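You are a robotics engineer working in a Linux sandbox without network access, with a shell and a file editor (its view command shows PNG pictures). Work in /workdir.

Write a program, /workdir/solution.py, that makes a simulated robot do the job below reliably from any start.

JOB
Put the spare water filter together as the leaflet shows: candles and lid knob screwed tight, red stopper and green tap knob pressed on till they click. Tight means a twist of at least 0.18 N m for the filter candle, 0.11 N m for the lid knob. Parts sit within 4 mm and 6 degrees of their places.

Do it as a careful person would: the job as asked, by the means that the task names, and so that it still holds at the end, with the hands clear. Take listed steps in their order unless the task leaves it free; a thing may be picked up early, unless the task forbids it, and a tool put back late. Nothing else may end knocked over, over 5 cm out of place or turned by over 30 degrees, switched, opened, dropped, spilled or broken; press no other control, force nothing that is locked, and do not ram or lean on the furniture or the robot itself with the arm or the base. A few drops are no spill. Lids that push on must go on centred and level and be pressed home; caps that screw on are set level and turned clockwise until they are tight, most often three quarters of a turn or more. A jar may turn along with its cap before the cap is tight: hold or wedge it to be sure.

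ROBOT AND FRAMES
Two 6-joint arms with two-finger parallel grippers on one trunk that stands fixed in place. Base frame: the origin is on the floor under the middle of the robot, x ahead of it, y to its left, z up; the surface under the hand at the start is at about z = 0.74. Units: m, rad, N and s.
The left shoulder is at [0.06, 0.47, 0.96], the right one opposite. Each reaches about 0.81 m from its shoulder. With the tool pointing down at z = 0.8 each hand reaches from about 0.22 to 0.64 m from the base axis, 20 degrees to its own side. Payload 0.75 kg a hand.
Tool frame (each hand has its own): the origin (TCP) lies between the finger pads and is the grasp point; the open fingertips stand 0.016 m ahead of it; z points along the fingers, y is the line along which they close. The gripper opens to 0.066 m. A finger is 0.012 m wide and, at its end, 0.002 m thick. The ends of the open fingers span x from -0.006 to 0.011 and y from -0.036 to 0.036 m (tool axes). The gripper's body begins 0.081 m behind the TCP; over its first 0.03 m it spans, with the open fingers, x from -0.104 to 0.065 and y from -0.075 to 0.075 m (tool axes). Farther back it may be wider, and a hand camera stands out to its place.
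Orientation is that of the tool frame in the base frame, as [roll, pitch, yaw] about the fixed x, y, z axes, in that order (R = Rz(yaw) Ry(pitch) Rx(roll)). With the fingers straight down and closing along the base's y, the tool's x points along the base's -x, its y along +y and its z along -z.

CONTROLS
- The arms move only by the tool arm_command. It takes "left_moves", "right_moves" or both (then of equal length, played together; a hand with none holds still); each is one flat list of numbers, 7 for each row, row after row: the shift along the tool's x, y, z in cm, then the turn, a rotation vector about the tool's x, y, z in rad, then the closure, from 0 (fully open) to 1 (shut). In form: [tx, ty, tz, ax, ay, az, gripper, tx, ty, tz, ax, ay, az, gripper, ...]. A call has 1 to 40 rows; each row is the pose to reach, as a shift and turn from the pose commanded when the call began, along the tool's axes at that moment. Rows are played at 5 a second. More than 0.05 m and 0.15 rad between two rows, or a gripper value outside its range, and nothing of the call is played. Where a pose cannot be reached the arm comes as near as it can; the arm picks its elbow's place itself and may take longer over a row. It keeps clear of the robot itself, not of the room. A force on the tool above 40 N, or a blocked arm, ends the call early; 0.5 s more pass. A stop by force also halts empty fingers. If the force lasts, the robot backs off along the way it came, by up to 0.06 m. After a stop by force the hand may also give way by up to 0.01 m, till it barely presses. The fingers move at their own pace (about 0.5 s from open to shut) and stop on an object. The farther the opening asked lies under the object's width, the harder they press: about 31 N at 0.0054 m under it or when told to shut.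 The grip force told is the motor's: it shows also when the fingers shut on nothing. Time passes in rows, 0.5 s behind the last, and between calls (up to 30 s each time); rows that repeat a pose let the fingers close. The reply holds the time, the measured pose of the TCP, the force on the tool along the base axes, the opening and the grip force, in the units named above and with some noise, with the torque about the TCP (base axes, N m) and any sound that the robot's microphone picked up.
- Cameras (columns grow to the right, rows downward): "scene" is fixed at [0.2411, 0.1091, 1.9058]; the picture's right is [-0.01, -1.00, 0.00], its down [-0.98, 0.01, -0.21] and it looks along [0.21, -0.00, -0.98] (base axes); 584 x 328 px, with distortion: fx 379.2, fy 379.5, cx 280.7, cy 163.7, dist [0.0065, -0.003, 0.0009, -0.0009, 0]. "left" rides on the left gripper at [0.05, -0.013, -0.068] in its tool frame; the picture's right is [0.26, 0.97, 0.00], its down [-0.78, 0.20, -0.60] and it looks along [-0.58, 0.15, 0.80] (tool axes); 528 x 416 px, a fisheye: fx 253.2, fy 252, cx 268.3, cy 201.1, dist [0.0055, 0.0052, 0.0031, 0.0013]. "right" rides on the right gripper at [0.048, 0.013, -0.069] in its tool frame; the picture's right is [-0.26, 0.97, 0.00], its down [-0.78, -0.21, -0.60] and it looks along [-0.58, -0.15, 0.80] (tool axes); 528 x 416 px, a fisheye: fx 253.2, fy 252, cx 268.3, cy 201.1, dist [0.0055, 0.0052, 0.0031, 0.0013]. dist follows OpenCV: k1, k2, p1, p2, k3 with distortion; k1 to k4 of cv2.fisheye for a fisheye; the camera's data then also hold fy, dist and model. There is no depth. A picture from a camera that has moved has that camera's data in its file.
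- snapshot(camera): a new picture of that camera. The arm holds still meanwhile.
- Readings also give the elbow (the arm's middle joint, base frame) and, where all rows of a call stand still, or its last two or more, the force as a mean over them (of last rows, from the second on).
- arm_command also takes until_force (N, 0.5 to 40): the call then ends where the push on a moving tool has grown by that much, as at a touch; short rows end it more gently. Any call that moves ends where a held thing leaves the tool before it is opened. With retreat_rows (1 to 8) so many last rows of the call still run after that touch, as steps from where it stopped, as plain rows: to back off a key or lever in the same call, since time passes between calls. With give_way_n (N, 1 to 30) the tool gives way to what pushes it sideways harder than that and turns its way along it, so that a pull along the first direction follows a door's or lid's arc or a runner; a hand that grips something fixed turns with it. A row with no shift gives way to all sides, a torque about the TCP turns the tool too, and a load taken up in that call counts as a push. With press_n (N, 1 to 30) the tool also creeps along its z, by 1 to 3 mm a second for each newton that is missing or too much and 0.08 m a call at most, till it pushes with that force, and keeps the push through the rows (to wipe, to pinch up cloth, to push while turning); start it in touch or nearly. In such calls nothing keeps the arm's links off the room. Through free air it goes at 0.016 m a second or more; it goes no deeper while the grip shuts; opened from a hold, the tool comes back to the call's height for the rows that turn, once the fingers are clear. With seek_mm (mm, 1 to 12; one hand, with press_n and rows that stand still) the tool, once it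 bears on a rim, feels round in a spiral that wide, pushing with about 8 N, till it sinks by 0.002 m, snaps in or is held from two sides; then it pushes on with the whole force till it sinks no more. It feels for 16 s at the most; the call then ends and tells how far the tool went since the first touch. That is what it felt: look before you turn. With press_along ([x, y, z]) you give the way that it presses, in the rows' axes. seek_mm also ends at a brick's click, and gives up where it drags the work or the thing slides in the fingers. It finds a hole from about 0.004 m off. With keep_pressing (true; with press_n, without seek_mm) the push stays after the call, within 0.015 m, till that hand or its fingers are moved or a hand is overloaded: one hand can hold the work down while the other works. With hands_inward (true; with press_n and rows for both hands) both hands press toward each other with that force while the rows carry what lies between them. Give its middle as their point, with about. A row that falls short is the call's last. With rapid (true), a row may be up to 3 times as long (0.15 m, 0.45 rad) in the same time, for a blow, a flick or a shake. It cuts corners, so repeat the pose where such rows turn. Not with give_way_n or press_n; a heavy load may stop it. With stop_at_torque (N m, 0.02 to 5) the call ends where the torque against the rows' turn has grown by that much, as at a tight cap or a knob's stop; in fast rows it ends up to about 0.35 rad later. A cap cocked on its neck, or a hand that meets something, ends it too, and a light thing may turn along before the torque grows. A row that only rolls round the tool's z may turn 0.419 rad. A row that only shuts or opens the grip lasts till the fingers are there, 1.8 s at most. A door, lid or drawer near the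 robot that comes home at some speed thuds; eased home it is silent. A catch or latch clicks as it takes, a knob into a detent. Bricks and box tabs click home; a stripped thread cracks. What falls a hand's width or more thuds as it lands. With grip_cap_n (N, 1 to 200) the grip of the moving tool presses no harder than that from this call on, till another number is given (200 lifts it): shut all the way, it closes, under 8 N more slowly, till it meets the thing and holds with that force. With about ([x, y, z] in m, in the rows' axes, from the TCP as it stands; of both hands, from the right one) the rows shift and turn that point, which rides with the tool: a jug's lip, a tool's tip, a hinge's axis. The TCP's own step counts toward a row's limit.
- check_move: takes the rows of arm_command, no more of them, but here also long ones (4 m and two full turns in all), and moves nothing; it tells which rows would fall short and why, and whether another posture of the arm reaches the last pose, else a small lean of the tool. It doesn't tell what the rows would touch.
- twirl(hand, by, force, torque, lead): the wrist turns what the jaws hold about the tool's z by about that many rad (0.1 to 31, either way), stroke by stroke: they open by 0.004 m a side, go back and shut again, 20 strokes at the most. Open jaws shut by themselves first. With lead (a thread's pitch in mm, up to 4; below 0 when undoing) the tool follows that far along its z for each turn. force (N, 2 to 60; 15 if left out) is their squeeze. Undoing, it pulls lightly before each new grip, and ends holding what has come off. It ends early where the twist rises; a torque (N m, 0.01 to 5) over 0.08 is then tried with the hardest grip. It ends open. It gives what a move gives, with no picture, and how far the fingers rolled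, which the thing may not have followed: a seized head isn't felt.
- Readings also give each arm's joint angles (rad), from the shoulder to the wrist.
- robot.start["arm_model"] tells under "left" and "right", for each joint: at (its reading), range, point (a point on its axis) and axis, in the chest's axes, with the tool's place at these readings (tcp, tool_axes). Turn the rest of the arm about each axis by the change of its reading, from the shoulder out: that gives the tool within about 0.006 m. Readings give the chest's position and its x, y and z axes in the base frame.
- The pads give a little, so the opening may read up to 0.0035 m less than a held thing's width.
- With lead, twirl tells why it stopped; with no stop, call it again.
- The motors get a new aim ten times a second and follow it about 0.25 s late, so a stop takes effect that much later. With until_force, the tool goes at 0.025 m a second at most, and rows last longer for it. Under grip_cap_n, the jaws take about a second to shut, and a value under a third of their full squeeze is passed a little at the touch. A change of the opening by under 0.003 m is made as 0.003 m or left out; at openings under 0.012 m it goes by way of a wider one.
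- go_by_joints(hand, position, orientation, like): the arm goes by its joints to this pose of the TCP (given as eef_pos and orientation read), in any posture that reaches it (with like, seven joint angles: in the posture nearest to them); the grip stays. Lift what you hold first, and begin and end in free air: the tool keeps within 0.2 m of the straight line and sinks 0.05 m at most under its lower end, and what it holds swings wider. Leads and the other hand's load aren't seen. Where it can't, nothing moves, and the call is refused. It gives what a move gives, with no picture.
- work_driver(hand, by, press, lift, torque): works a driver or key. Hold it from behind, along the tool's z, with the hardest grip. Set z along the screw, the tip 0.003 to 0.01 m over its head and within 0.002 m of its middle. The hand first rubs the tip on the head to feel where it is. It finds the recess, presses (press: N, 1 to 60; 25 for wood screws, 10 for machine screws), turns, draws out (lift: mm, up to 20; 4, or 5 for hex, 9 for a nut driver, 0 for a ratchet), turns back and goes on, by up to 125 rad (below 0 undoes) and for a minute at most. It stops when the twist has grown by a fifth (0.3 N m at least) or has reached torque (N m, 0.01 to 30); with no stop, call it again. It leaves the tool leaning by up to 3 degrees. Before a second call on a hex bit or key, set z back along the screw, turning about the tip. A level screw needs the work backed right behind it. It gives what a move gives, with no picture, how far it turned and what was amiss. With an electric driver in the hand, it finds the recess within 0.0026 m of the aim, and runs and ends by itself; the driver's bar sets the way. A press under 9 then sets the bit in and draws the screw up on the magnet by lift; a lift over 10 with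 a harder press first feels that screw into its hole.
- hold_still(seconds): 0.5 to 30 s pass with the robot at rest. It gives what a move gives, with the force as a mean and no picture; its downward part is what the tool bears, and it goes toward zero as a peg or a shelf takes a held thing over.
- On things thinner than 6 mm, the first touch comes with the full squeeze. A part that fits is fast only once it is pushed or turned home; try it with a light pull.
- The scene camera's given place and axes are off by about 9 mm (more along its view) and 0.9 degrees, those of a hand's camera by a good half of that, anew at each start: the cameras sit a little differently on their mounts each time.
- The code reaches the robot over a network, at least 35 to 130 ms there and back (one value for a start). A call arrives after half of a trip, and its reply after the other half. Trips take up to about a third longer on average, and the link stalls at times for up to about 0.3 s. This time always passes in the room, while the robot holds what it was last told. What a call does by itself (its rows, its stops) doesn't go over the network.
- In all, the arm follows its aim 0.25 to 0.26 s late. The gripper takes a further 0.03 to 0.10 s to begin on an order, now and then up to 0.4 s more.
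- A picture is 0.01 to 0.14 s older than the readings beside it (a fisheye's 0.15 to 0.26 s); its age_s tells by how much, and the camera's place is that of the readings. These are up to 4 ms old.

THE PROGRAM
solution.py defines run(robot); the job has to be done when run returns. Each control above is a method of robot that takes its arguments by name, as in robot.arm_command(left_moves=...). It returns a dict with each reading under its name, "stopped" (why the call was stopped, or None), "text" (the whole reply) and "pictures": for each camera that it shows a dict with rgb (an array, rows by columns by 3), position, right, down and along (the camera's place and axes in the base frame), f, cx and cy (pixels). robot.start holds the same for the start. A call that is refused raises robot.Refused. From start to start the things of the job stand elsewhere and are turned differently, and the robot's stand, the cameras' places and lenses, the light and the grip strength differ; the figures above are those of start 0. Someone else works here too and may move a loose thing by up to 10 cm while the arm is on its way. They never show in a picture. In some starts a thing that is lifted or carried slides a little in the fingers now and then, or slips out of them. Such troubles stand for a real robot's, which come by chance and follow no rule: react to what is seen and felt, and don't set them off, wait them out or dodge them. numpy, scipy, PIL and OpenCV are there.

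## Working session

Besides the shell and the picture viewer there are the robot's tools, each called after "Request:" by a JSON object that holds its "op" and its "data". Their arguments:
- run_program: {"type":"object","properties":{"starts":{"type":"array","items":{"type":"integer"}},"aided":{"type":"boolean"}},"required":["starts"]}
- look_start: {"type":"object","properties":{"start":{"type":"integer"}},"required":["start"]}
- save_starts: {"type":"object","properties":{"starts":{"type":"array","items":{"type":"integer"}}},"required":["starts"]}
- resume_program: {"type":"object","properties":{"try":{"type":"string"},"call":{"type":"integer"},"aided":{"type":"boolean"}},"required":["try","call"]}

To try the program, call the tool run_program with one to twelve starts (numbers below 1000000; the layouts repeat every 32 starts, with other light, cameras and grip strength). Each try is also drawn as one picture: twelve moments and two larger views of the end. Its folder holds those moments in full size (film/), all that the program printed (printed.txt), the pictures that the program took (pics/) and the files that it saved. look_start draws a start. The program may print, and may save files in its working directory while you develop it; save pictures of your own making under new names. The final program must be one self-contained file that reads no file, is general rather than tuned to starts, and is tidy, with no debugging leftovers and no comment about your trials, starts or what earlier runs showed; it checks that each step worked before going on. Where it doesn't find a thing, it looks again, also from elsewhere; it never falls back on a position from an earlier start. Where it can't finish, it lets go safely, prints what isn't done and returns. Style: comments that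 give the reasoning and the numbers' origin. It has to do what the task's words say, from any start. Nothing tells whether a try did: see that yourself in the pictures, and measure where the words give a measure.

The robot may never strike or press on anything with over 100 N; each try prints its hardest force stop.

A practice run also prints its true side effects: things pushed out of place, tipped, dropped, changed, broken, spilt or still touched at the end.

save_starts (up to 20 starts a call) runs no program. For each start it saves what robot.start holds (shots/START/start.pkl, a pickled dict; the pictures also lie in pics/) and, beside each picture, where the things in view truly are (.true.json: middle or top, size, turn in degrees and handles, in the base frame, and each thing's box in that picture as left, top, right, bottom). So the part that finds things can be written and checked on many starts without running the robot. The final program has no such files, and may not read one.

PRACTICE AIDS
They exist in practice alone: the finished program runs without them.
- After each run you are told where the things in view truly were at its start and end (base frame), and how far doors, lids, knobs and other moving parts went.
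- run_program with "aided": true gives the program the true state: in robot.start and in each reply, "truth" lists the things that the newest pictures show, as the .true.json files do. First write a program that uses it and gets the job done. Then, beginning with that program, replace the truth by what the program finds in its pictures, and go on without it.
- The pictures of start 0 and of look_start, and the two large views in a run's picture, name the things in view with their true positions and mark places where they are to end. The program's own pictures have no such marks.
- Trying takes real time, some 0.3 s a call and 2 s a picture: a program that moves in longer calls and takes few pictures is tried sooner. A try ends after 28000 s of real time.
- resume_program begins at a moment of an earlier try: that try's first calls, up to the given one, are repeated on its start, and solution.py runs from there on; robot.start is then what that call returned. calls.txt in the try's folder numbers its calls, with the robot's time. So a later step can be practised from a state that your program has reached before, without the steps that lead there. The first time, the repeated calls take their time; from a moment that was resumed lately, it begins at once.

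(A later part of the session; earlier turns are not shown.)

View /workdir/v/a.png

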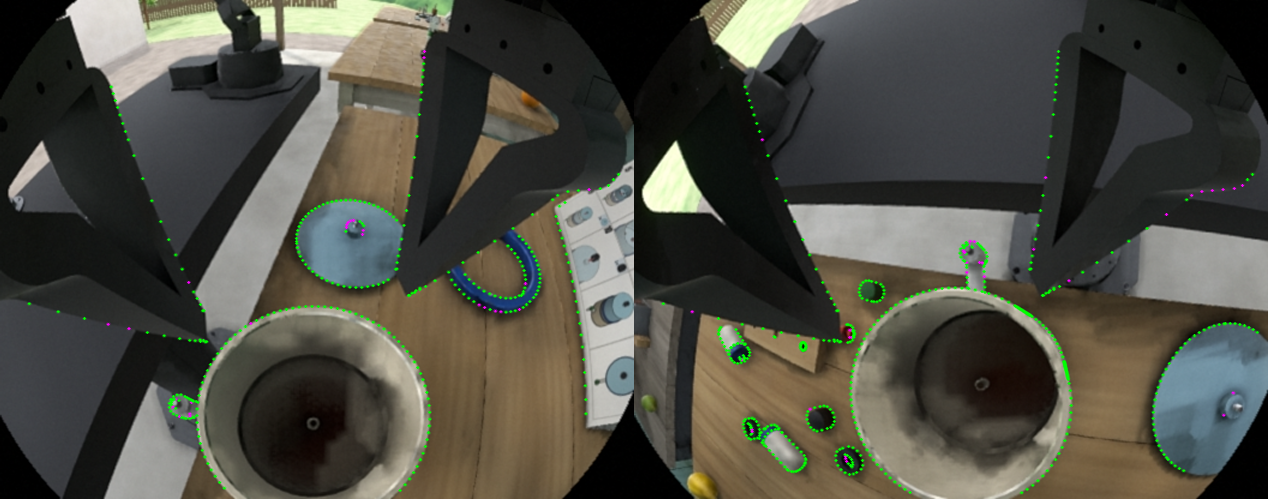

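```bash
cd /workdir && ls && wc -l src/*.py && cat src/a_geometry.py src/b_arm.py
```

```text
__pycache__
crops.py
ed.py
exp
lay.py
lg.sh
lib.py
mk.sh
mont.py
pall.sh
pics
runs
shots
solution.py
src
src_v1
src_v2
start0
truth.py
v
    94 src/a_geometry.py
   261 src/b_arm.py
   258 src/c_parts.py
   417 src/d_vision.py
   455 src/e_plan.py
   349 src/f_hands.py
   166 src/g_job.py
  2000 total
import re

import cv2
import numpy as np
from scipy.spatial import ConvexHull
from scipy.spatial.transform import Rotation

MM = 0.001
DEG = np.pi / 180
UP = np.array([0.0, 0.0, 1.0])


class Mishap(Exception):
    """Something went otherwise than planned; the step is begun anew."""


class Trouble(Exception):
    """A step that cannot be done; the message says why."""


# ----------------------------------------------------------------------------
# Rigid motions. Poses are 4x4 matrices; leading axes hold batches of them.
# ----------------------------------------------------------------------------

def shift(x=0.0, y=0.0, z=0.0):
    place = np.stack(np.broadcast_arrays(x, y, z), -1)
    T = np.tile(np.eye(4), place.shape[:-1] + (1, 1))
    T[..., :3, 3] = place
    return T


def spin(axis, angle):
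    """A turn about the axis 'x', 'y' or 'z'."""
    angle = np.asarray(angle, float)
    i, j = {"x": (1, 2), "y": (2, 0), "z": (0, 1)}[axis]
    T = np.tile(np.eye(4), angle.shape + (1, 1))
    T[..., i, i] = T[..., j, j] = np.cos(angle)
    T[..., j, i] = np.sin(angle)
    T[..., i, j] = -np.sin(angle)
    return T


def pose(place, axes):
    T = np.eye(4)
    T[:3, :3], T[:3, 3] = axes, place
    return T


def inv(T):
    U = np.array(T, float)
    U[..., :3, :3] = np.swapaxes(T[..., :3, :3], -1, -2)
    U[..., :3, 3] = -np.einsum("...ji,...j->...i", T[..., :3, :3], T[..., :3, 3])
    return U


def apply(T, points):
    points = np.asarray(points, float)
    if points.ndim == 1:
        return T[..., :3, :3] @ points + T[..., :3, 3]
    return points @ np.swapaxes(T[..., :3, :3], -1, -2) + T[..., None, :3, 3]


def twist(x):
    """The pose for six numbers: a shift, then a rotation vector."""
    return pose(x[:3], cv2.Rodrigues(np.array(x[3:6], float))[0])


def untwist(T):
    return np.r_[T[:3, 3], Rotation.from_matrix(T[:3, :3]).as_rotvec()]


def norm(v):
    return np.linalg.norm(v, axis=-1)


def unit(v):
    return v / (norm(v)[..., None] + 1e-12)


def wrap(angle):
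    return (angle + np.pi) % (2 * np.pi) - np.pi


def angle_between(a, b):
    return np.arctan2(norm(np.cross(a, b)), np.sum(a * b, -1))


def turn_onto(a, b):
    """The smallest turn that takes direction a to direction b."""
    return twist(np.r_[0, 0, 0, unit(np.cross(a, b)) * angle_between(a, b)])


def millimetres(*rows):
    return np.array(rows, float) * MM


# ----------------------------------------------------------------------------
# The arms
# ----------------------------------------------------------------------------

# Link lengths, and the angle by which the upper arm's dog-leg sets the elbow off, as in robot.start["arm_model"].
UPPER_ARM, FOREARM, HAND, DOG_LEG = 0.3059, 0.3, 0.1997, 0.1974
SHOULDER = {"left": np.array([0.06, 0.47, 0.96]), "right": np.array([0.06, -0.47, 0.96])}
# Waist, shoulder, elbow, forearm roll, wrist pitch, wrist roll. These ranges lie inside the robot's own: they keep the
# elbow and the wrist from straightening (singular), and the hand from folding onto the forearm.
JOINT_LOW = np.array([-1.2, -1.5, 0.40, -2.2, 0.25, -2.9])
JOINT_HIGH = np.array([2.0, 1.21, 2.75, 2.2, 1.95, 2.9])
FULL_OPENING = 0.066
# The hand cameras' places in the tool frame as the robot gives them (shift, rotation vector).
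GIVEN_MOUNT = {"left": twist([0.0479, -0.0127, -0.07, -0.5434, -0.4185, 1.2642]),
               "right": twist([0.0479, 0.0127, -0.07, -0.4477, -0.5825, 1.7592])}
# Half the play that friction leaves each joint when its aim is ramped to and fro (rad), without the shoulder's load.
DEAD_BAND = np.array([2.5, -1.5, 4.0, 2.3, 3.5, 2.0]) * 1e-3
# The joints' springs (N m a rad), from the force readings as single aims are moved with the hand blocked.
STIFFNESS = np.array([70, 300, 230, 25, 72, 7])


class Link:
    """The robot and its newest readings."""

    def __init__(self, robot):
        self.robot = robot
        self.reply = robot.start
        self.sounds = []

    def call(self, control, **arguments):
        try:
            reply = getattr(self.robot, control)(**arguments)
        except self.robot.Refused as refusal:
            raise Mishap(f"{control} was refused: {refusal}") from refusal
        if "left_eef_pos" in reply:
            self.reply = reply
        self.sounds += re.findall(r"heard: (.*)", reply["text"])
        return reply


class Arm:
    """One arm, addressed in true poses.

    The joints read off by constant angles and the shoulder stands a little off its place, so the true pose of the
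    tool is base * (ideal arm at reading + offsets). Both, and the camera's mount, are found by calibrate().
    """

    def __init__(self, link, side):
        self.link, self.side = link, side
        self.sign = 1 if side == "right" else -1
        self.shoulder = SHOULDER[side]
        self.offsets, self.base, self.mount = np.zeros(6), np.eye(4), GIVEN_MOUNT[side]
        self.cast = np.zeros(3)
        self.aim, self.sag = self.q, np.zeros(6)
        self.closure = 0.0
        self.held = None

    # Kinematics

    def chain(self, q):
        """The frames after each joint of the ideal arm; the last is the tool's."""
        q = np.asarray(q, float)
        waist = shift(*self.shoulder) @ spin("z", self.sign * q[..., 0])
        upper = waist @ spin("y", q[..., 1] + DOG_LEG)
        elbow = upper @ shift(z=UPPER_ARM) @ spin("y", q[..., 2] - DOG_LEG)
        roll = elbow @ shift(z=FOREARM) @ spin("z", self.sign * q[..., 3])
        wrist = roll @ spin("y", q[..., 4])
        return waist, upper, elbow, roll, wrist, wrist @ spin("z", self.sign * q[..., 5]) @ shift(z=HAND)

    def ideal_ik(self, T):
        """Joint angles of the ideal arm with the elbow up; NaN beyond its reach."""
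        wrist = T[..., :3, 3] - HAND * T[..., :3, 2] - self.shoulder
        d = norm(wrist)
        waist = np.arctan2(wrist[..., 1], wrist[..., 0])
        line = np.arctan2(norm(wrist[..., :2]), wrist[..., 2])
        with np.errstate(invalid="ignore"):
            upper = line - np.arccos((UPPER_ARM**2 + d * d - FOREARM**2) / (2 * UPPER_ARM * d))
            fore = line + np.arccos((FOREARM**2 + d * d - UPPER_ARM**2) / (2 * FOREARM * d))
        M = spin("y", -fore) @ spin("z", -waist) @ T
        return np.stack([self.sign * waist, upper - DOG_LEG, fore - upper + DOG_LEG,
                         self.sign * np.arctan2(M[..., 1, 2], M[..., 0, 2]),
                         np.arctan2(norm(M[..., :2, 2]), M[..., 2, 2]),
                         self.sign * np.arctan2(M[..., 2, 1], -M[..., 2, 0])], -1)

    def fk(self, q):
        return self.base @ self.chain(q + self.offsets)[-1]

    def ik(self, T):
        return self.ideal_ik(inv(self.base) @ T) - self.offsets

    def strain(self, q):
        """How awkward a posture is: 0 well inside the joints' ranges, infinite outside them."""
        room = np.minimum(q - JOINT_LOW, JOINT_HIGH - q)
        cost = (np.clip(1 - room / [0.2, 0.2, 0.3, 0.9, 0.4, 0.4], 0, 1) ** 2).sum(-1)
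        return np.where((room >= 0).all(-1), cost, np.inf)

    # Readings

    def reading(self, name):
        return self.link.reply[f"{self.side}_{name}"]

    @property
    def q(self):
        """The joint readings, taken from the pose reading, which is the less noisy of the two."""
        axes = Rotation.from_euler("xyz", self.reading("orientation")).as_matrix()
        q = self.ideal_ik(pose(self.reading("eef_pos"), axes))
        coarse = np.delete(np.array(self.reading("joint angles"), float), 2)
        return q if abs(q - coarse).max() < 0.03 else coarse

    @property
    def tool(self):
        return self.fk(self.q)

    @property
    def width(self):
        return self.reading("grip_width")

    @property
    def load(self):
        """The upward force on the tool."""
        return self.reading("wrist_force")[2]

    @property
    def twist(self):
        """The clockwise torque of a tool that points down: the mean of the reading and the last joint's spring."""
        return (self.reading("torque")[2] + self.sign * STIFFNESS[5] * (self.aim - self.q)[5]) / 2

    # Motion

    def rows(self, aims, closures):
        """Rows for arm_command that lead through these joint aims."""
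        steps = inv(self.chain(self.aim)[-1]) @ self.chain(aims)[-1]
        turns = Rotation.from_matrix(steps[:, :3, :3]).as_rotvec()
        return np.c_[steps[:, :3, 3] * 100, turns, np.broadcast_to(closures, len(aims))].ravel().tolist()

    def play(self, aims, closures=None, free=True, **options):
        """One arm_command; the sag is learnt from it unless the hand may be bearing on something. Returns why it was
        stopped, or None."""
        closures = np.atleast_1d(self.closure if closures is None else closures)
        before = self.q
        reply = self.link.call("arm_command", **{f"{self.side}_moves": self.rows(aims, closures)}, **options)
        self.closure = float(closures[-1])
        if reply["stopped"]:
            # The robot has put the commanded pose where the tool is, or beside it on the row's line.
            self.aim = self.q + self.sag * ("row's line" in reply["stopped"])
        elif free:
            self.learn_sag(before, aims)
        else:
            self.aim = aims[-1]
        return reply["stopped"]

    def nudge(self, aim):
        """A small step in or near touch. The row is repeated, so that the force is read as a mean."""
        return self.play(np.array([aim] * 3), free=False)

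    def relax(self):
        """Take the load off the joints' springs, so that nothing jumps when the fingers open."""
        self.nudge(self.q + self.sag)

    def band(self):
        """Friction lets each joint rest this far (rad) to either side of its aim; the shoulder's grows with its load."""
        reach = norm((self.chain(self.q)[3][:3, 3] - self.shoulder)[:2])
        return DEAD_BAND + [0, 0.028 * reach, 0, 0, 0, 0]

    def learn_sag(self, before, aims):
        """A joint that has just been driven along trails its aim by sag + heading * band."""
        line = np.vstack([self.aim, aims])
        band, lag = self.band(), aims[-1] - self.q
        rest = before.copy()
        heading = np.zeros(6)
        for aim in line[1:]:
            pulled = np.clip(rest, aim - self.sag - band, aim - self.sag + band)
            heading = np.where(pulled != rest, np.sign(pulled - rest), heading)
            rest = pulled
        driven = (heading != 0) & (abs(line[-1] - self.sag - rest) > 0.9 * band)
        self.sag = np.where(driven, lag - heading * band, np.clip(self.sag, lag - band, lag + band))
        self.aim = aims[-1]

    def follow(self, path, speed=0.04, **options):
        """Play a line through joint aims, easing in and out; speed is in m a row."""
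        path = np.vstack([self.aim, path])
        fine = np.vstack([np.linspace(a, b, 24, endpoint=False) for a, b in zip(path, path[1:])] + [path[-1]])
        T = self.chain(fine)[-1]
        cosine = (np.einsum("nij,nij->n", T[1:, :3, :3], T[:-1, :3, :3]) - 1) / 2
        effort = np.maximum(norm(np.diff(T[:, :3, 3], axis=0)) / speed,
                            np.arccos(np.clip(cosine, -1, 1)) / min(0.12, 5 * speed))
        length = np.r_[0, np.cumsum(effort + 1e-9)]
        pace = np.ones(int(np.ceil(length[-1])))
        if len(pace) > 2:
            pace = np.r_[0.3, 0.7, pace[2:], 0.7, 0.3]
        marks = np.cumsum(pace) / pace.sum() * length[-1]
        aims = np.stack([np.interp(marks, length, column) for column in fine.T], 1)
        # 20 rows of 0.12 rad keep a call's rotation vectors clear of their wrap at pi.
        for start in range(0, len(aims), 20):
            stopped = self.play(aims[start:start + 20], **options)
            if stopped:
                return stopped
        return None

    def glide(self, T, speed=0.02, **options):
        """Move the tool along a straight line to T, each joint aimed ahead by its friction."""
        start = self.tool
        step = untwist(inv(start) @ T)
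        count = int(norm(step[:3]) / 0.015 + norm(step[3:]) / 0.1) + 1
        line = self.ik(np.array([start @ twist(step * (k + 1) / count) for k in range(count)]))
        if not np.isfinite(line).all():
            raise Mishap(f"a straight move leaves the {self.side} arm's reach")
        line[:, 5] = np.unwrap(np.r_[self.q[5], line[:, 5]])[1:]
        return self.follow(self.lead(line), speed, **options)

    def lead(self, line):
        """Aims that make the joints follow this line; one that has next to no way to go is left alone."""
        heading = np.sign(np.diff(np.vstack([self.q, line]), axis=0))
        matters = abs(line - self.q) > 2e-3
        return np.where(matters, line + self.sag + heading * self.band(), self.aim)

    def settle(self, T, tolerance=1.2 * MM):
        """Glide to T until the readings agree; a turn counts by what it does 0.1 m from the TCP."""
        for _ in range(4):
            miss = untwist(inv(T) @ self.tool)
            if max(norm(miss[:3]), 0.1 * norm(miss[3:])) < tolerance or self.glide(T):
                return

    def slopes(self, point):
        """How a point that rides with the tool moves with each joint."""
        q = self.q
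        return (apply(self.fk(q + 1e-4 * np.eye(6)), point) - apply(self.fk(q), point)).T / 1e-4

    def wrist_aim(self, point, move):
        """Aims that shift a riding point sideways by `move` with the wrist alone, whose steps are the finest."""
        slope = self.slopes(point)[:2, 3:]
        step = np.linalg.solve(slope.T @ slope + np.diag([1e-3, 1e-3, 0.1]), slope.T @ move[:2])
        step = np.r_[0, 0, 0, np.clip(step, -0.02, 0.02)]
        return np.where(abs(step) > 1e-3, self.q + step + self.sag + np.sign(step) * self.band(), self.aim)

    def trim(self, point, goal, tolerance=0.4 * MM):
        """Bring a riding point over goal."""
        for _ in range(5):
            miss = goal - apply(self.tool, point)
            if norm(miss[:2]) < tolerance or self.play(self.wrist_aim(point, miss)[None]):
                return

    def sink(self, point, goal, step):
        """Lower a riding point by a small step. Only the shoulder goes down and the wrist keeps the point over goal,
        so that the other joints' jerks stay out of it and a blocked step does not push sideways."""
        slope = self.slopes(point)[:, 1]
        turn = -step / slope[2]
        aim = self.wrist_aim(point, goal - apply(self.tool, point) - slope * turn)
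        aim[1] = max(aim[1], self.q[1] + self.sag[1] + self.band()[1]) + turn
        return self.nudge(aim)

    def spring(self, force):
        """How far the aims must lie beyond the joints for the tool to press straight down with that force."""
        return -force * self.slopes(np.zeros(3))[2] / STIFFNESS

    def grip(self, opening):
        closure = float(np.clip(1 - opening / FULL_OPENING, 0, 1))
        if closure != self.closure:
            self.play(np.array([self.aim] * 2), closure, free=False)
```

```bash
cd /workdir && cat src/c_parts.py src/d_vision.py
```

```text
# ----------------------------------------------------------------------------
# Shapes. Lengths are given in mm, measured from the parts' outlines in hand-camera pictures.
# ----------------------------------------------------------------------------

TABLE = 0.74


def circle(count):
    angles = np.linspace(0, 2 * np.pi, int(count), endpoint=False)
    return np.c_[np.cos(angles), np.sin(angles), 0 * angles]


class Solid:
    """A solid of revolution about the z axis of `at`; its (radius, height) profile runs with the material on the left."""

    CELL, BORDER = 0.5 * MM, 50 * MM

    def __init__(self, profile, colour=None, at=np.eye(4)):
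        self.profile, self.colour, self.at, self.back = millimetres(*profile), colour, at, inv(at)
        self.edges = np.diff(self.profile, axis=0)
        self.normals = unit(self.edges[:, ::-1] * [1, -1])
        self.field = None

    def distance(self, points):
        """Signed distance from the surface, looked up in a table; it levels off at BORDER."""
        if self.field is None:
            corners = (self.profile + self.BORDER) / self.CELL
            whole = np.vstack([corners, (corners * [-1, 1] + [2 * self.BORDER / self.CELL, 0])])
            inside = np.zeros(np.ceil(corners.max(0) + self.BORDER / self.CELL).astype(int)[::-1], np.uint8)
            cv2.fillPoly(inside, list(np.round(whole).astype(np.int32).reshape(2, -1, 2)), 1)
            self.field = self.CELL * (cv2.distanceTransform(1 - inside, cv2.DIST_L2, 5)
                                      - cv2.distanceTransform(inside, cv2.DIST_L2, 5))
        p = apply(self.back, points)
        cells = [np.clip((v + self.BORDER) / self.CELL + 0.5, 0, n - 1).astype(int)
                 for v, n in zip((p[:, 2], np.hypot(p[:, 0], p[:, 1])), self.field.shape)]
        return self.field[cells[0], cells[1]]

    def hides(self, points, eye):
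        """Which points this solid hides from the eye: the rays are cut with each cone and disc of its surface."""
        p = apply(self.back, points)
        ray = apply(self.back, eye) - p
        length = norm(ray)[:, None]
        (px, py, pz), (dx, dy, dz) = p.T[:, :, None], (ray / length).T[:, :, None]
        (r0, z0), (dr, rise) = self.profile[:-1].T, self.edges.T
        with np.errstate(all="ignore"):
            t = (z0 - pz) / dz
            along = (np.hypot(px + t * dx, py + t * dy) - r0) / dr
            hit = (rise == 0) & (t > MM) & (t < length) & (along > 0) & (along < 1)
            slope = dr / rise
            r = r0 + slope * (pz - z0)
            a, b = dx * dx + dy * dy - (slope * dz) ** 2, px * dx + py * dy - r * slope * dz
            root = np.sqrt(b * b - a * (px * px + py * py - r * r))
            for t in ((-b - root) / a, (-b + root) / a):
                along = (pz + t * dz - z0) / rise
                hit |= (t > MM) & (t < length) & (along > 0) & (along < 1)
        return hit.any(1)

    def skin(self, gap=4 * MM):
        rings = [start + edge * f for start, edge in zip(self.profile, self.edges)
                 for f in np.arange(0, 1, min(1, 3 * gap / norm(edge)))]
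        return apply(self.at, np.vstack([circle(1 + 2 * np.pi * r / gap) * r + UP * z for r, z in rings]))

    def outline(self, eye, gap):
        """Points where the surface turns away from the eye, and the directions that lead out of the silhouette."""
        eye = apply(self.back, eye)
        points, outward = [], []
        for i, (r, z) in enumerate(self.profile[:-1]):
            before, after = self.normals[i - 1], self.normals[i]
            if r > 0 and before[0] * after[1] - before[1] * after[0] > 0:
                e = circle(np.clip(2 * np.pi * r / gap, 16, 120))
                p = e * r + UP * z
                n0, n1 = e * before[0] + UP * before[1], e * after[0] + UP * after[1]
                turns = (n0 * (eye - p)).sum(1) * (n1 * (eye - p)).sum(1) < 0
                points.append(p[turns])
                outward.append(across(e[:, [1, 0, 2]] * [-1, 1, 0], eye - p, n0 + n1)[turns])
            cosine = (r - after[1] * (eye[2] - z) / max(after[0], 1e-9)) / (norm(eye[:2]) + 1e-9)
            if after[0] > 0.1 and abs(cosine) < 1:
                count = max(1, int(norm(self.edges[i]) / gap))
                line = self.profile[i] + (np.arange(count)[:, None] + 0.5) / count * self.edges[i]
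                for angle in np.arctan2(eye[1], eye[0]) + np.arccos(cosine) * np.array([1, -1]):
                    e = np.array([np.cos(angle), np.sin(angle), 0])
                    points.append(line[:, :1] * e + line[:, 1:] * UP)
                    outward.append(np.tile(e * after[0] + UP * after[1], (count, 1)))
        points, outward = apply(self.at, np.vstack(points)), np.vstack(outward) @ self.at[:3, :3].T
        return points, outward


class Ring:
    """A circle on a surface where a colour ends. `facing` is the surface's normal and `outward` leads out of the colour,
    both as (radial, axial)."""

    def __init__(self, radius, height, facing, outward, colour, at=np.eye(4)):
        self.radius, self.height, self.colour, self.at = radius * MM, height * MM, colour, at
        self.facing, self.outward = facing, outward

    def outline(self, eye, gap):
        e = circle(np.clip(2 * np.pi * self.radius / gap, 16, 120))
        p = e * self.radius + UP * self.height
        sight = unit(apply(inv(self.at), eye) - p)
        seen = ((e * self.facing[0] + UP * self.facing[1]) * sight).sum(1) > 0.25
        outward = across(e[:, [1, 0, 2]] * [-1, 1, 0], sight, e * self.outward[0] + UP * self.outward[1])
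        return apply(self.at, p[seen]), outward[seen] @ self.at[:3, :3].T


def across(tangent, sight, side):
    """The direction across an edge as the eye sees it, toward the given side."""
    n = unit(np.cross(tangent, sight))
    return n * np.sign((n * side).sum(1))[:, None]


class Block:
    """A box between two corners."""

    def __init__(self, low, high, colour=None, at=np.eye(4)):
        (self.low, self.high), self.colour, self.at, self.back = millimetres(low, high), colour, at, inv(at)

    def distance(self, points):
        p = apply(self.back, points)
        out = np.maximum(self.low - p, p - self.high)
        return norm(np.maximum(out, 0)) + np.minimum(out.max(1), 0)

    def hides(self, points, eye):
        p = apply(self.back, points)
        with np.errstate(all="ignore"):
            t = (np.array([self.low, self.high])[:, None] - p) / (apply(self.back, eye) - p)
        return np.maximum(t.min(0).max(1), 0.01) < np.minimum(t.max(0).min(1), 1)

    def skin(self, gap=8 * MM):
        axes = [np.linspace(a, b, int((b - a) / gap) + 2) for a, b in zip(self.low, self.high)]
        p = np.stack(np.meshgrid(*axes), -1).reshape(-1, 3)
        return apply(self.at, p[((p == self.low) | (p == self.high)).sum(1) >= 2])

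    def outline(self, eye, gap):
        """The border of the -y face: that of a thin sheet seen from its front."""
        (x0, y, z0), (x1, _, z1) = self.low, self.high
        corners = apply(self.at, [(x0, y, z0), (x1, y, z0), (x1, y, z1), (x0, y, z1)])
        sides = np.repeat(np.roll(corners, -1, 0) - corners, 20, 0)
        points = np.repeat(corners, 20, 0) + sides * np.tile(np.linspace(0.05, 0.95, 20), 4)[:, None]
        return points, across(sides, eye - points, points - corners.mean(0))


def cylinder(radius, low, high, colour=None, at=np.eye(4)):
    return Solid([(0, low), (radius, low), (radius, high), (0, high)], colour, at)


class Kind:
    """A sort of thing: the solids it takes up, the marks by which it is seen (its solids, if none are given), and
    the keys, marks which show how a round thing is turned."""

    def __init__(self, name, solids, marks=None, keys=()):
        self.name, self.solids, self.marks, self.keys = name, solids, marks or solids, list(keys)
        self.skin = np.vstack([solid.skin() for solid in solids])
        self.low, self.high = self.skin.min(0), self.skin.max(0)
        self.middle = (self.low + self.high) / 2
        self.reach = norm(self.skin - self.middle).max()
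        self.radius, self.height = self.high[0], self.high[2]
        self.rests = [np.eye(4)]


class Thing:
    """A thing of the job. T is its pose in the base frame, or in the tool frame while an arm holds it. It moves with
    its carrier, the thing on which it sits. There it may be fitted (as the leaflet wants it), and fast (screwed or
    snapped on) too."""

    def __init__(self, kind, T):
        self.kind, self.marks = kind, kind.marks
        self.carrier, self.offset = None, T
        self.arm = self.hold = None
        self.fitted = self.fast = False
        self.rested = []

    @property
    def T(self):
        return self.offset if self.carrier is None else self.carrier.T @ self.offset

    @T.setter
    def T(self, T):
        self.offset = T if self.carrier is None else inv(self.carrier.T) @ T

    def put(self, T, carrier=None, arm=None):
        self.carrier, self.arm = carrier, arm
        self.T = T

    @property
    def name(self):
        return self.kind.name

    @property
    def middle(self):
        return apply(self.T, self.kind.middle)

    @property
    def lies(self):
        return self.T[2, 2] < 0.9

    @property
    def root(self):
        return self if self.carrier is None else self.carrier.root

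    def distance(self, points):
        p = apply(inv(self.T), points)
        return np.min([solid.distance(p) for solid in self.kind.solids], 0)


def lying(height, droop=0.0):
    """On its side, the axis along x; `height` is that of the thing's origin, `droop` the tilt of its top."""
    return shift(z=height * MM) @ spin("y", np.pi / 2 + droop)


# Each thing's origin is on its axis at its lowest point as built in; z is up. The crock's tap points along -y, and
# the leaflet has the chamber's candle sockets on the tap's side and the stopper's hole opposite.
PEG = shift(0, -0.1205, 0.056)
STOPPER_HOLE = shift(0, 0.036)
SOCKETS = [shift(x, -0.012) for x in (-0.030, 0.030)]
HOLDER_HOLES = [shift(x, 0, 0.016) for x in (-0.062, 0.0023, 0.0623)]
SIDEWAYS, UPWARD = (1, 0), (0, 1)

TAP = [cylinder(8, 78, 112, "white", shift(z=0.040) @ spin("x", np.pi / 2)),
       Solid([(0, -40), (5, -40), (10, -24), (10, -2), (4, -2), (4, 7), (0, 7)], "white", PEG)]
CROCK_SHELL = Solid([(0, 0), (74, 0), (78, 5), (78, 120), (72, 120), (72, 22), (5, 22), (5, 35), (0, 35)])
CROCK = Kind("crock", [CROCK_SHELL] + TAP, [Solid([(0, 2), (74.4, 2), (77.8, 5.3), (78, 119.5), (0, 119.5)], "cream")], TAP)
CHAMBER = Kind("upper chamber",
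               [Solid([(0, 0), (62, 0), (62, 10), (75, 11), (76, 95), (72, 95), (72, 14), (59, 13), (59, 4), (0, 4)])],
               [Solid([(0, 0), (62, 0), (62, 10), (75, 11.7), (76, 95), (0, 95)], "sky")],
               [Ring(9.5, 6.5, UPWARD, SIDEWAYS, "brass", socket) for socket in SOCKETS])
LID_BODY = Solid([(0, 0), (68, 0), (68, 8), (77, 8), (77, 10.3), (11.2, 18), (11.2, 34), (0, 34)], "sky")
LID = Kind("lid", [LID_BODY, cylinder(3, 34, 44)], [LID_BODY])
COLLAR = Kind("collar", [Solid([(66.2, 0), (71, 0), (71, 8), (80.8, 8), (80.5, 19.7), (66.2, 19.7), (66.2, 0)], "blue")])
CARTRIDGE = Kind("cartridge", [Solid([(0, 0), (21.8, 0), (21.8, 74), (20, 76), (0, 76)], "white")])
SEAL = Kind("seal", [Solid([(9.7, 0), (18.2, 0), (18.2, 10), (9.7, 10), (9.7, 0)], "black")])
TAP_KNOB = Kind("tap knob", [Solid([(0, 0), (11.8, 0), (11.3, 19), (0, 19)], "green")])
LID_KNOB = Kind("lid knob", [cylinder(15.5, 0, 21, "black")])
STOPPER = Kind("stopper", [Solid([(0, 0), (4.5, 0), (4.5, 6), (11, 6), (11, 10), (7, 10), (7, 41), (0, 41)], "red")])
CANDLE_BODY = Solid([(0, 0), (4, 0), (4, 8), (18, 8), (18, 18), (17.3, 18), (17.3, 72), (16.4, 76), (14.3, 79.2), (11, 81.4),
                     (7, 82), (0, 82)], "candle")
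CANDLE = Kind("candle", [CANDLE_BODY], [CANDLE_BODY, Ring(18, 18, SIDEWAYS, UPWARD, "blue")])
HOLDER = Kind("holder", [Block((-90, -28, 0), (90, 28, 16))],
              [Ring(5.5, 0, UPWARD, SIDEWAYS, "hole", hole) for hole in HOLDER_HOLES])
LEAFLET_SHEET = Block((-210, 0, 0), (210, 4, 297), "white", shift(y=-0.0965) @ spin("x", -27 * DEG))
LEAFLET = Kind("leaflet", [LEAFLET_SHEET, Block((-210, -20, 0), (210, 96, 140))], [LEAFLET_SHEET])
STOPPER.rests = [lying(12.2, 7.4 * DEG)]
CANDLE.rests = [lying(18.5, 1.5 * DEG)]
STOPPER.stud, CANDLE.stud = 6 * MM, 8.5 * MM

# A finger's cross-sections in the tool frame: z, then x from and to, then y from and to beyond half the opening.
FINGER = millimetres((15.1, -0.8, 9.4, -0.1, 0), (5.2, -4.7, 12, 1.1, 3.5), (-14.9, -10.7, 15.5, 2.4, 13.4),
                     (-38.6, -19.1, 20.6, 4.7, 22.5), (-46.8, -21.9, 28.1, 5.4, 23.7), (-53.4, -24.3, 28.7, 6.1, 24.3),
                     (-63, -20, 22, 7, 26), (-81, -20, 20, 7, 27))


def finger_corners(opening, steps):
    """The four long edges of both fingers, as an array of finger, section, corner, xyz."""
    marks = np.arange(0, len(FINGER) - 1 + 1e-9, 1 / steps)
    z, x0, x1, y0, y1 = (np.interp(marks, np.arange(len(FINGER)), column) for column in FINGER.T)
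    return np.array([np.stack([np.c_[x, side * (y + opening / 2), z]
                               for x, y in ((x0, y0), (x1, y0), (x1, y1), (x0, y1))], 1) for side in (1, -1)])


# ----------------------------------------------------------------------------
# Seeing. A thing is found by its colour, then its model's outline is fitted to the edges in the pictures.
# ----------------------------------------------------------------------------

def over(value, level, width):
    return np.clip(0.5 + 0.5 * (value - level) / width, 0, 1)


def every(*tests):
    return np.minimum.reduce(tests)


# Colours in u = log(red/green), v = log(blue/green) and l = mean log brightness, which shading leaves much alone.
# Each camera's cast is taken out by bringing the table's wood to WOOD.
WOOD = np.array([0.17, -0.31, 4.62])
COLOURS = {
    "sky": lambda u, v, l: every(over(v, 0.0, 0.06), over(-u, 0.08, 0.05), over(-v, -0.45, 0.08), over(l, 3.9, 0.2)),
    "blue": lambda u, v, l: every(over(v, 0.25, 0.2), over(v - u, 0.6, 0.2)),
    "wood": lambda u, v, l: every(over(u - v, 0.36, 0.06), over(-u, -0.32, 0.05), over(l, 3.6, 0.2)),
    "cream": lambda u, v, l: every(over(v - u, -0.34, 0.07), over(u - v, 0.06, 0.07), over(l, 3.7, 0.2)),
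    "white": lambda u, v, l: every(over(v - u, -0.25, 0.1), over(l, 4.1, 0.2), over(u, -0.12, 0.05)),
    "candle": lambda u, v, l: np.maximum(COLOURS["white"](u, v, l + 0.4), COLOURS["blue"](u, v, l)),
    "black": lambda u, v, l: every(over(-l, -4.15, 0.2), over(v, -0.26, 0.08), over(-v, -0.3, 0.08), over(-u, -0.4, 0.1)),
    "hole": lambda u, v, l: every(over(-l, -4.2, 0.3), over(-v, -0.1, 0.1)),
    "finger": lambda u, v, l: every(over(-l, -4.6, 0.2), over(v, -0.16, 0.08), over(u, -0.2, 0.06), over(-v, -0.25, 0.08)),
    "red": lambda u, v, l: over(u + v / 2, 0.38, 0.15),
    "brass": lambda u, v, l: over(-v, 0.3, 0.15),
    "green": lambda u, v, l: every(over(-u, 0.15, 0.2), over(-v, 0.2, 0.1)),
}


def sample(image, pixels):
< truncated lines 293-412 >
...al = unit(along[:, ::-1] * [1, -1])
        normal *= np.sign(np.einsum("ni,nij,nj->n", normal, slopes, outward))[:, None]
        steps = np.arange(-reach - 4, reach + 4.01, 0.5)
        line = pixels[:, None] + steps[:, None] * normal[:, None]
        total = np.cumsum(np.c_[np.zeros(len(line)), sample(self.like(colour), line)], 1)
        j = np.arange(8, len(steps) - 8)
        drop = (total[:, j] - total[:, j - 6] - total[:, j + 7] + total[:, j + 1]) / 6
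        if reach < 6:
            # Stains, shade and odd backgrounds defeat the colour test, so close by any sharp change counts for half.
            log = sample(self.log, line)
            drop = np.maximum(drop, 0) + 0.5 * np.minimum(norm(log[:, j - 3] - log[:, j + 3]) / 0.5, 1)
        best = np.argmax(drop * (1 - 0.3 * (steps[j] / reach) ** 2), 1)
        rows = np.arange(len(line))
        # The colour test says which edge it is; the steepest change of the raw colour says where exactly.
        profile = sample(self.rgb, line[rows[:, None], j[best][:, None] + np.arange(-8, 9)])
        shade = np.einsum("nkc,nc->nk", profile, profile[:, 2:5].mean(1) - profile[:, 12:15].mean(1))
        slope = np.maximum(shade[:, 2:-4] - shade[:, 4:-2], 0)
        slope = np.maximum(slope - 0.5 * slope.max(1, keepdims=True), 0)
        offset = steps[j[best]] + 0.5 * (slope @ np.arange(-5, 6)) / (slope.sum(1) + 1e-6)
        usable = self.lit if colour == "finger" else self.usable
        in_sight = sample(usable, pixels) > 0.99
        found = in_sight & (drop[rows, best] > 0.4) & (sample(usable, pixels + offset[:, None] * normal) > 0.99)
        return offset, np.einsum("ni,nij->nj", normal, slopes), in_sight, found

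    def equations(self, stretches, reach):
        """Weighted normal equations for a small motion (in the camera's frame) that takes an outline to its edges."""
        H, g, counts = np.zeros((6, 6)), np.zeros(6), np.zeros(2)
        for colour, points, outward in stretches:
            offset, slope, in_sight, found = self.edges(colour, points, outward, reach)
            J = np.c_[slope, np.cross(points, slope)]
            # Neighbouring edge points err alike (facets, shading), so each counts as good to 1.2 pixels only.
            scale = max(0.8, reach / 4)
            weight = found / (1 + (offset / scale) ** 2) / (1.5 * scale) ** 2
            H += J.T @ (J * weight[:, None])
            g += J.T @ (weight * offset)
            counts += in_sight.sum(), (found & (abs(offset) < 2)).sum()
        return H, g, counts


def carry(T):
    """The 6x6 matrix that takes a small motion from the frame T into the frame in which T is given."""
    R, p = T[:3, :3], T[:3, 3]
    return np.block([[R, np.cross(p, R.T).T], [np.zeros((3, 3)), R]])


# How far things may lie from where they are expected (standard deviations of shift and turn).
ON_TABLE = np.array([0.03, 0.03, 0.3 * MM, 0.002, 0.002, 0.5])
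# How far an arm's joint offsets, base and camera mount lie from the ideal (the task's figures for readings and
# cameras), and how far a single posture lies from what these explain.
ARM_SPREAD = np.r_[0.015, 0.015, 0.015, 0.05, 0.05, 0.05, millimetres(9, 3, 3), [0.005] * 3, millimetres(3, 3, 5.5),
                   [0.006] * 3]
POSTURE_SPREAD = np.r_[[0.3 * MM] * 3, [0.0012] * 3]


def adjust(views, spreads, world, reaches, arms=()):
    """Least squares for the poses of the things in `spreads`, and for the calibration of `arms`, over all views.

    `spreads` maps each thing to its freedom: along and about the axes of the base frame (of the tool, if it is held),
    at its middle. Returns for each thing how many outline points are in sight and how many of them lie on an edge."""
    things = list(spreads)
    prior = np.concatenate([spreads[t] for t in things] + [POSTURE_SPREAD] * len(views) + [ARM_SPREAD] * len(arms))
    slot = {item: slice(6 * k, 6 * k + 6) for k, item in enumerate(things + list(views))}
    slot.update({arm: slice(6 * len(slot) + 18 * k, 6 * len(slot) + 18 * k + 18) for k, arm in enumerate(arms)})
    x = np.zeros(len(prior))
    for arm in arms:
        x[slot[arm]] = np.r_[arm.offsets, untwist(shift(*-arm.shoulder) @ arm.base @ shift(*arm.shoulder)),
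                             untwist(inv(GIVEN_MOUNT[arm.side]) @ arm.mount)]
    first = {thing: (thing.T, shift(*thing.middle)) for thing in things}
    for view in views:
        view.nudge = np.eye(4)
    for reach in reaches:
        H, g = np.diag(prior ** -2.0), -x / prior**2
        counts = {thing: np.zeros(2) for thing in things}
        for view in views:
            arm, camera = view.arm, view.camera
            # How the parameters move what the camera sees: by its mount (all), and by the arm (what isn't in the hand).
            by_mount, by_arm = np.zeros((2, 6, len(x)))
            by_arm[:, slot[view]] = -carry(inv(camera) @ shift(*camera[:3, 3]))
            if arm in arms:
                joints = zip(arm.chain(view.q + arm.offsets), (5, 4, 4, 5, 4, 5), (arm.sign, 1, 1, arm.sign, 1, arm.sign))
                turns = np.array([sign * carry(inv(camera) @ arm.base @ T)[:, axis] for T, axis, sign in joints]).T
                by_arm[:, slot[arm]][:, :12] = -np.c_[turns, carry(inv(camera) @ shift(*arm.shoulder))]
                by_mount[:, slot[arm]][:, 12:] = -np.eye(6)
                h, b, _ = view.equations(view.finger_outline(), reach)
                share = 2 / len(views)  # the fingers look the same in every view
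                H += share * by_mount.T @ h @ by_mount
                g += share * by_mount.T @ b
            for thing in things:
                h, b, count = view.equations(view.outline(thing, world), reach)
                if count[0]:
                    A = by_mount + (by_arm if thing.arm is None else 0)
                    A[:, slot[thing]] = carry(inv(camera if thing.arm is None else arm.mount) @ shift(*thing.middle))
                    H += A.T @ h @ A
                    g += A.T @ b
                    counts[thing] += count
        x += np.linalg.solve(H, g)
        for thing, (T, centre) in first.items():
            thing.T = centre @ twist(x[slot[thing]]) @ inv(centre) @ T
        for arm in arms:
            values = x[slot[arm]]
            arm.offsets = values[:6].copy()
            arm.base = shift(*arm.shoulder) @ twist(values[6:12]) @ shift(*-arm.shoulder)
            arm.mount = GIVEN_MOUNT[arm.side] @ twist(values[12:])
        for view in views:
            centre = shift(*(view.arm.fk(view.q) @ view.arm.mount)[:3, 3])
            view.nudge = centre @ twist(x[slot[view]]) @ inv(centre)
            if arms:
                view.mask_fingers()
    return counts


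def match(views, thing, world, span=0.0, step=MM):
    """Shift a thing over the table to where its colour best fills its outline and ends there. Returns that score, which
    is about 0.7 for a thing in plain sight and 0 for none, and notes on the thing how many outline points are in sight."""
    line = np.arange(-round(span / step), round(span / step) + 1) * step
    shifts = np.stack(np.meshgrid(line, line, [0]), -1).reshape(-1, 3)
    total, weight = np.zeros((2, len(shifts)))
    for view in views:
        moves = shifts @ view.camera[:3, :3]
        for colour, points, outward in view.outline(thing, world):
            # Samples on both sides of the outline, out to a step or to 3 pixels.
            depth = np.array([-1, -0.5, 0.5, 1])[:, None, None] * max(step, 0.012 * norm(points[0]))
            pixels = view.project(points + depth * outward + moves[:, None, None])
            like, usable = sample(view.like(colour), pixels), sample(view.usable, pixels).min(1)
            inside, outside = like[:, :2].mean(1), like[:, 2:].mean(1)
            total += (usable * (inside - np.minimum(outside, inside + 0.3))).sum(1)
            weight += usable.sum(1)
    scores = total / (weight + 10 + 0.1 * weight.max())
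    thing.T, thing.in_sight = shift(*shifts[scores.argmax()]) @ thing.T, weight[scores.argmax()]
    return scores.max()


def find_turn(views, thing, world):
    """Turn a round thing till its keys lie on their colour. Returns the score there."""
    start, thing.marks = thing.T, thing.kind.keys
    turns, scores = start @ spin("z", np.arange(0, 360, 6) * DEG), []
    for thing.T in turns:
        scores.append(match(views, thing, world, step=2.5 * MM))
    thing.T, thing.marks = turns[np.argmax(scores)], thing.kind.marks + thing.kind.keys
    return max(scores)


# The ground within the arms' reach, at the table's height, in cells of 4 mm.
CELL = 4 * MM
CELLS = np.stack(np.meshgrid(np.arange(0.1, 0.95, CELL), np.arange(-0.8, 0.8, CELL), [TABLE], indexing="ij"), -1)[:, :, 0]


def colour_map(views, colour, height, world=()):
    """For each cell, how much of the colour the views show at that height over it; near views count more."""
    total, weight = np.zeros((2,) + CELLS.shape[:2], np.float32)
    for view in views:
        points = apply(inv(view.camera), CELLS + height * UP)
        pixels = view.project(points)
        w = sample(view.open_ground(world), pixels) * (0.25 / norm(points)) ** 2
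        total += w * sample(view.like(colour), pixels)
        weight += w
    return total / (weight + 0.1)


def table_top(views):
    """For each cell, how far it lies inside the table's edge: that of the hull of the largest stretch of wood."""
    wood = cv2.morphologyEx((colour_map(views, "wood", 0) > 0.5).astype(np.uint8), cv2.MORPH_OPEN, np.ones((3, 3)))
    outlines = cv2.findContours(wood, cv2.RETR_EXTERNAL, cv2.CHAIN_APPROX_SIMPLE)[0]
    if not outlines:
        raise Trouble("the table is not to be seen")
    top = cv2.fillConvexPoly(0 * wood, cv2.convexHull(max(outlines, key=cv2.contourArea)), 1)
    return CELL * cv2.distanceTransform(np.pad(top, 1), cv2.DIST_L2, 5)[1:-1, 1:-1]


def blobs(values, radius):
    """A map that is high where a patch about that wide stands out from its surroundings."""
    size = radius / CELL
    return cv2.GaussianBlur(values, (0, 0), size / 2) - 0.7 * cv2.GaussianBlur(values, (0, 0), 2 * size)


def peaks(values, apart, count):
    """The cells with the highest values, at least `apart` from each other."""
    values, found = values.copy(), []
    while len(found) < count and values.max() > 0.03:
        found.append(CELLS[np.unravel_index(values.argmax(), values.shape)])
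        values[norm(CELLS - found[-1]) < apart] = 0
    return found


def nearest(views, place, count=8):
    """The views that have a place in sight from closest by."""
    def distance(view):
        point = apply(inv(view.camera), place)
        return norm(point) * (3 - 2 * sample(view.usable, view.project(point[None]))[0])
    return sorted(views, key=distance)[:count]


def search(views, kind, world, allowed, count=5, fit=True):
    """The likeliest places on the allowed cells for a thing of this kind, as (score, thing), the best first."""
    found = []
    for rest in kind.rests:
        middle = apply(rest, kind.middle * UP)
        height, radius = (kind.height, 6 * MM) if kind is HOLDER else (middle[2], min(kind.radius, 0.1))
        cells = (CELLS + max(height, 8 * MM) * UP).reshape(-1, 3)
        free = np.all([allowed.ravel()] + [other.distance(cells) > MM for other in world if other.arm is None], 0)
        values = blobs(colour_map(views, kind.marks[0].colour, height, world), radius) * free.reshape(allowed.shape)
        yaws = np.arange(0, 360, 30) * DEG if rest[2, 2] < 0.9 else [0]
        if kind is LEAFLET:
            yaws = np.arange(-130, -49, 10) * DEG
        if kind is HOLDER:
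            values, turned = holes_in_line(values)
        for cell in peaks(values, 1.5 * radius, count):
            if kind is HOLDER:
                yaws = turned.flat[norm(CELLS - cell).argmin()] + np.array([0, np.pi])
            close = nearest(views, cell)
            tries = [Thing(kind, shift(*cell) @ spin("z", yaw) @ shift(*-middle[:2]) @ rest) for yaw in yaws]
            scores = [match(close, thing, world, radius, radius / 5) for thing in tries]
            for k in np.argsort(scores)[::-1][:3]:
                if fit:
                    adjust(close, {tries[k]: ON_TABLE}, world, (12, 12, 6, 3) if kind.reach > 0.07 else (5, 4, 3))
                found.append((match(close, tries[k], world) if fit else scores[k], tries[k]))
    return sorted(found, key=lambda pair: -pair[0])


def holes_in_line(values):
    """From a map of dark spots: for each cell, how well it is the middle one of the holder's three, and along what."""
    values = np.maximum(values, 0)
    wide = cv2.dilate(values, np.ones((3, 3)))
    yaws = np.arange(0, 180, 3) * DEG
    steps = np.round(np.c_[np.cos(yaws), np.sin(yaws)] * HOLDER_HOLES[2][0, 3] / CELL).astype(int)
    fits = np.array([np.cbrt(values * np.roll(wide, step, (0, 1)) * np.roll(wide, -step, (0, 1))) for step in steps])
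    return fits.max(0), yaws[fits.argmax(0)]


def share_out(views, kinds, world, allowed, fit=True):
    """Find one thing for each entry of `kinds` and add it to the world. Where kinds look alike, a place goes to the
    one that fits it best. Returns the kinds that were not found."""
    wanted = list(kinds)
    found = [pair for kind in dict.fromkeys(kinds) for pair in search(views, kind, world, allowed, fit=fit)]
    for score, thing in sorted(found, key=lambda pair: -pair[0]):
        if thing.kind in wanted and score > 0.15 and not any(overlap(thing, other) for other in world):
            wanted.remove(thing.kind)
            world.append(thing)
    return wanted


def overlap(thing, other):
    """Whether two things that look alike are so close that they can only be one and the same."""
    alike = any({thing.kind, other.kind} <= group for group in ({SEAL, LID_KNOB}, {CANDLE, CARTRIDGE}))
    return alike and other.arm is None and norm(thing.middle - other.middle) < thing.kind.radius + 5 * MM


def first_sight(views, arms):
    """Calibrate the arms and find all things in the survey's views. Returns the things, the kinds that are missing,
    and the table's map."""
    world, missing = [], []
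    # The three big blue parts are plain to see even through uncalibrated arms, so they come first.
    table = table_top(views)
    for kind in (COLLAR, LID, CHAMBER):
        missing += share_out(views, [kind], world, table > 10 * MM, fit=False)
    adjust(views, dict.fromkeys(world, ON_TABLE), world, (30, 30, 20, 20, 12, 8, 5, 3), arms)
    table = table_top(views)
    missing += share_out(views, [CROCK, LEAFLET], world, table > 10 * MM)
    for crock in [thing for thing in world if thing.kind is CROCK]:
        find_turn(nearest(views, crock.middle), crock, world)
    for kinds in ([CANDLE, CANDLE, CARTRIDGE, TAP_KNOB, STOPPER], [SEAL, SEAL, LID_KNOB], [HOLDER]):
        missing += share_out(views, kinds, world, table > 10 * MM)
    adjust(views, {thing: ON_TABLE for thing in world if thing.kind is not LEAFLET}, world, (4, 3, 2), arms)
    return world, missing, table
```

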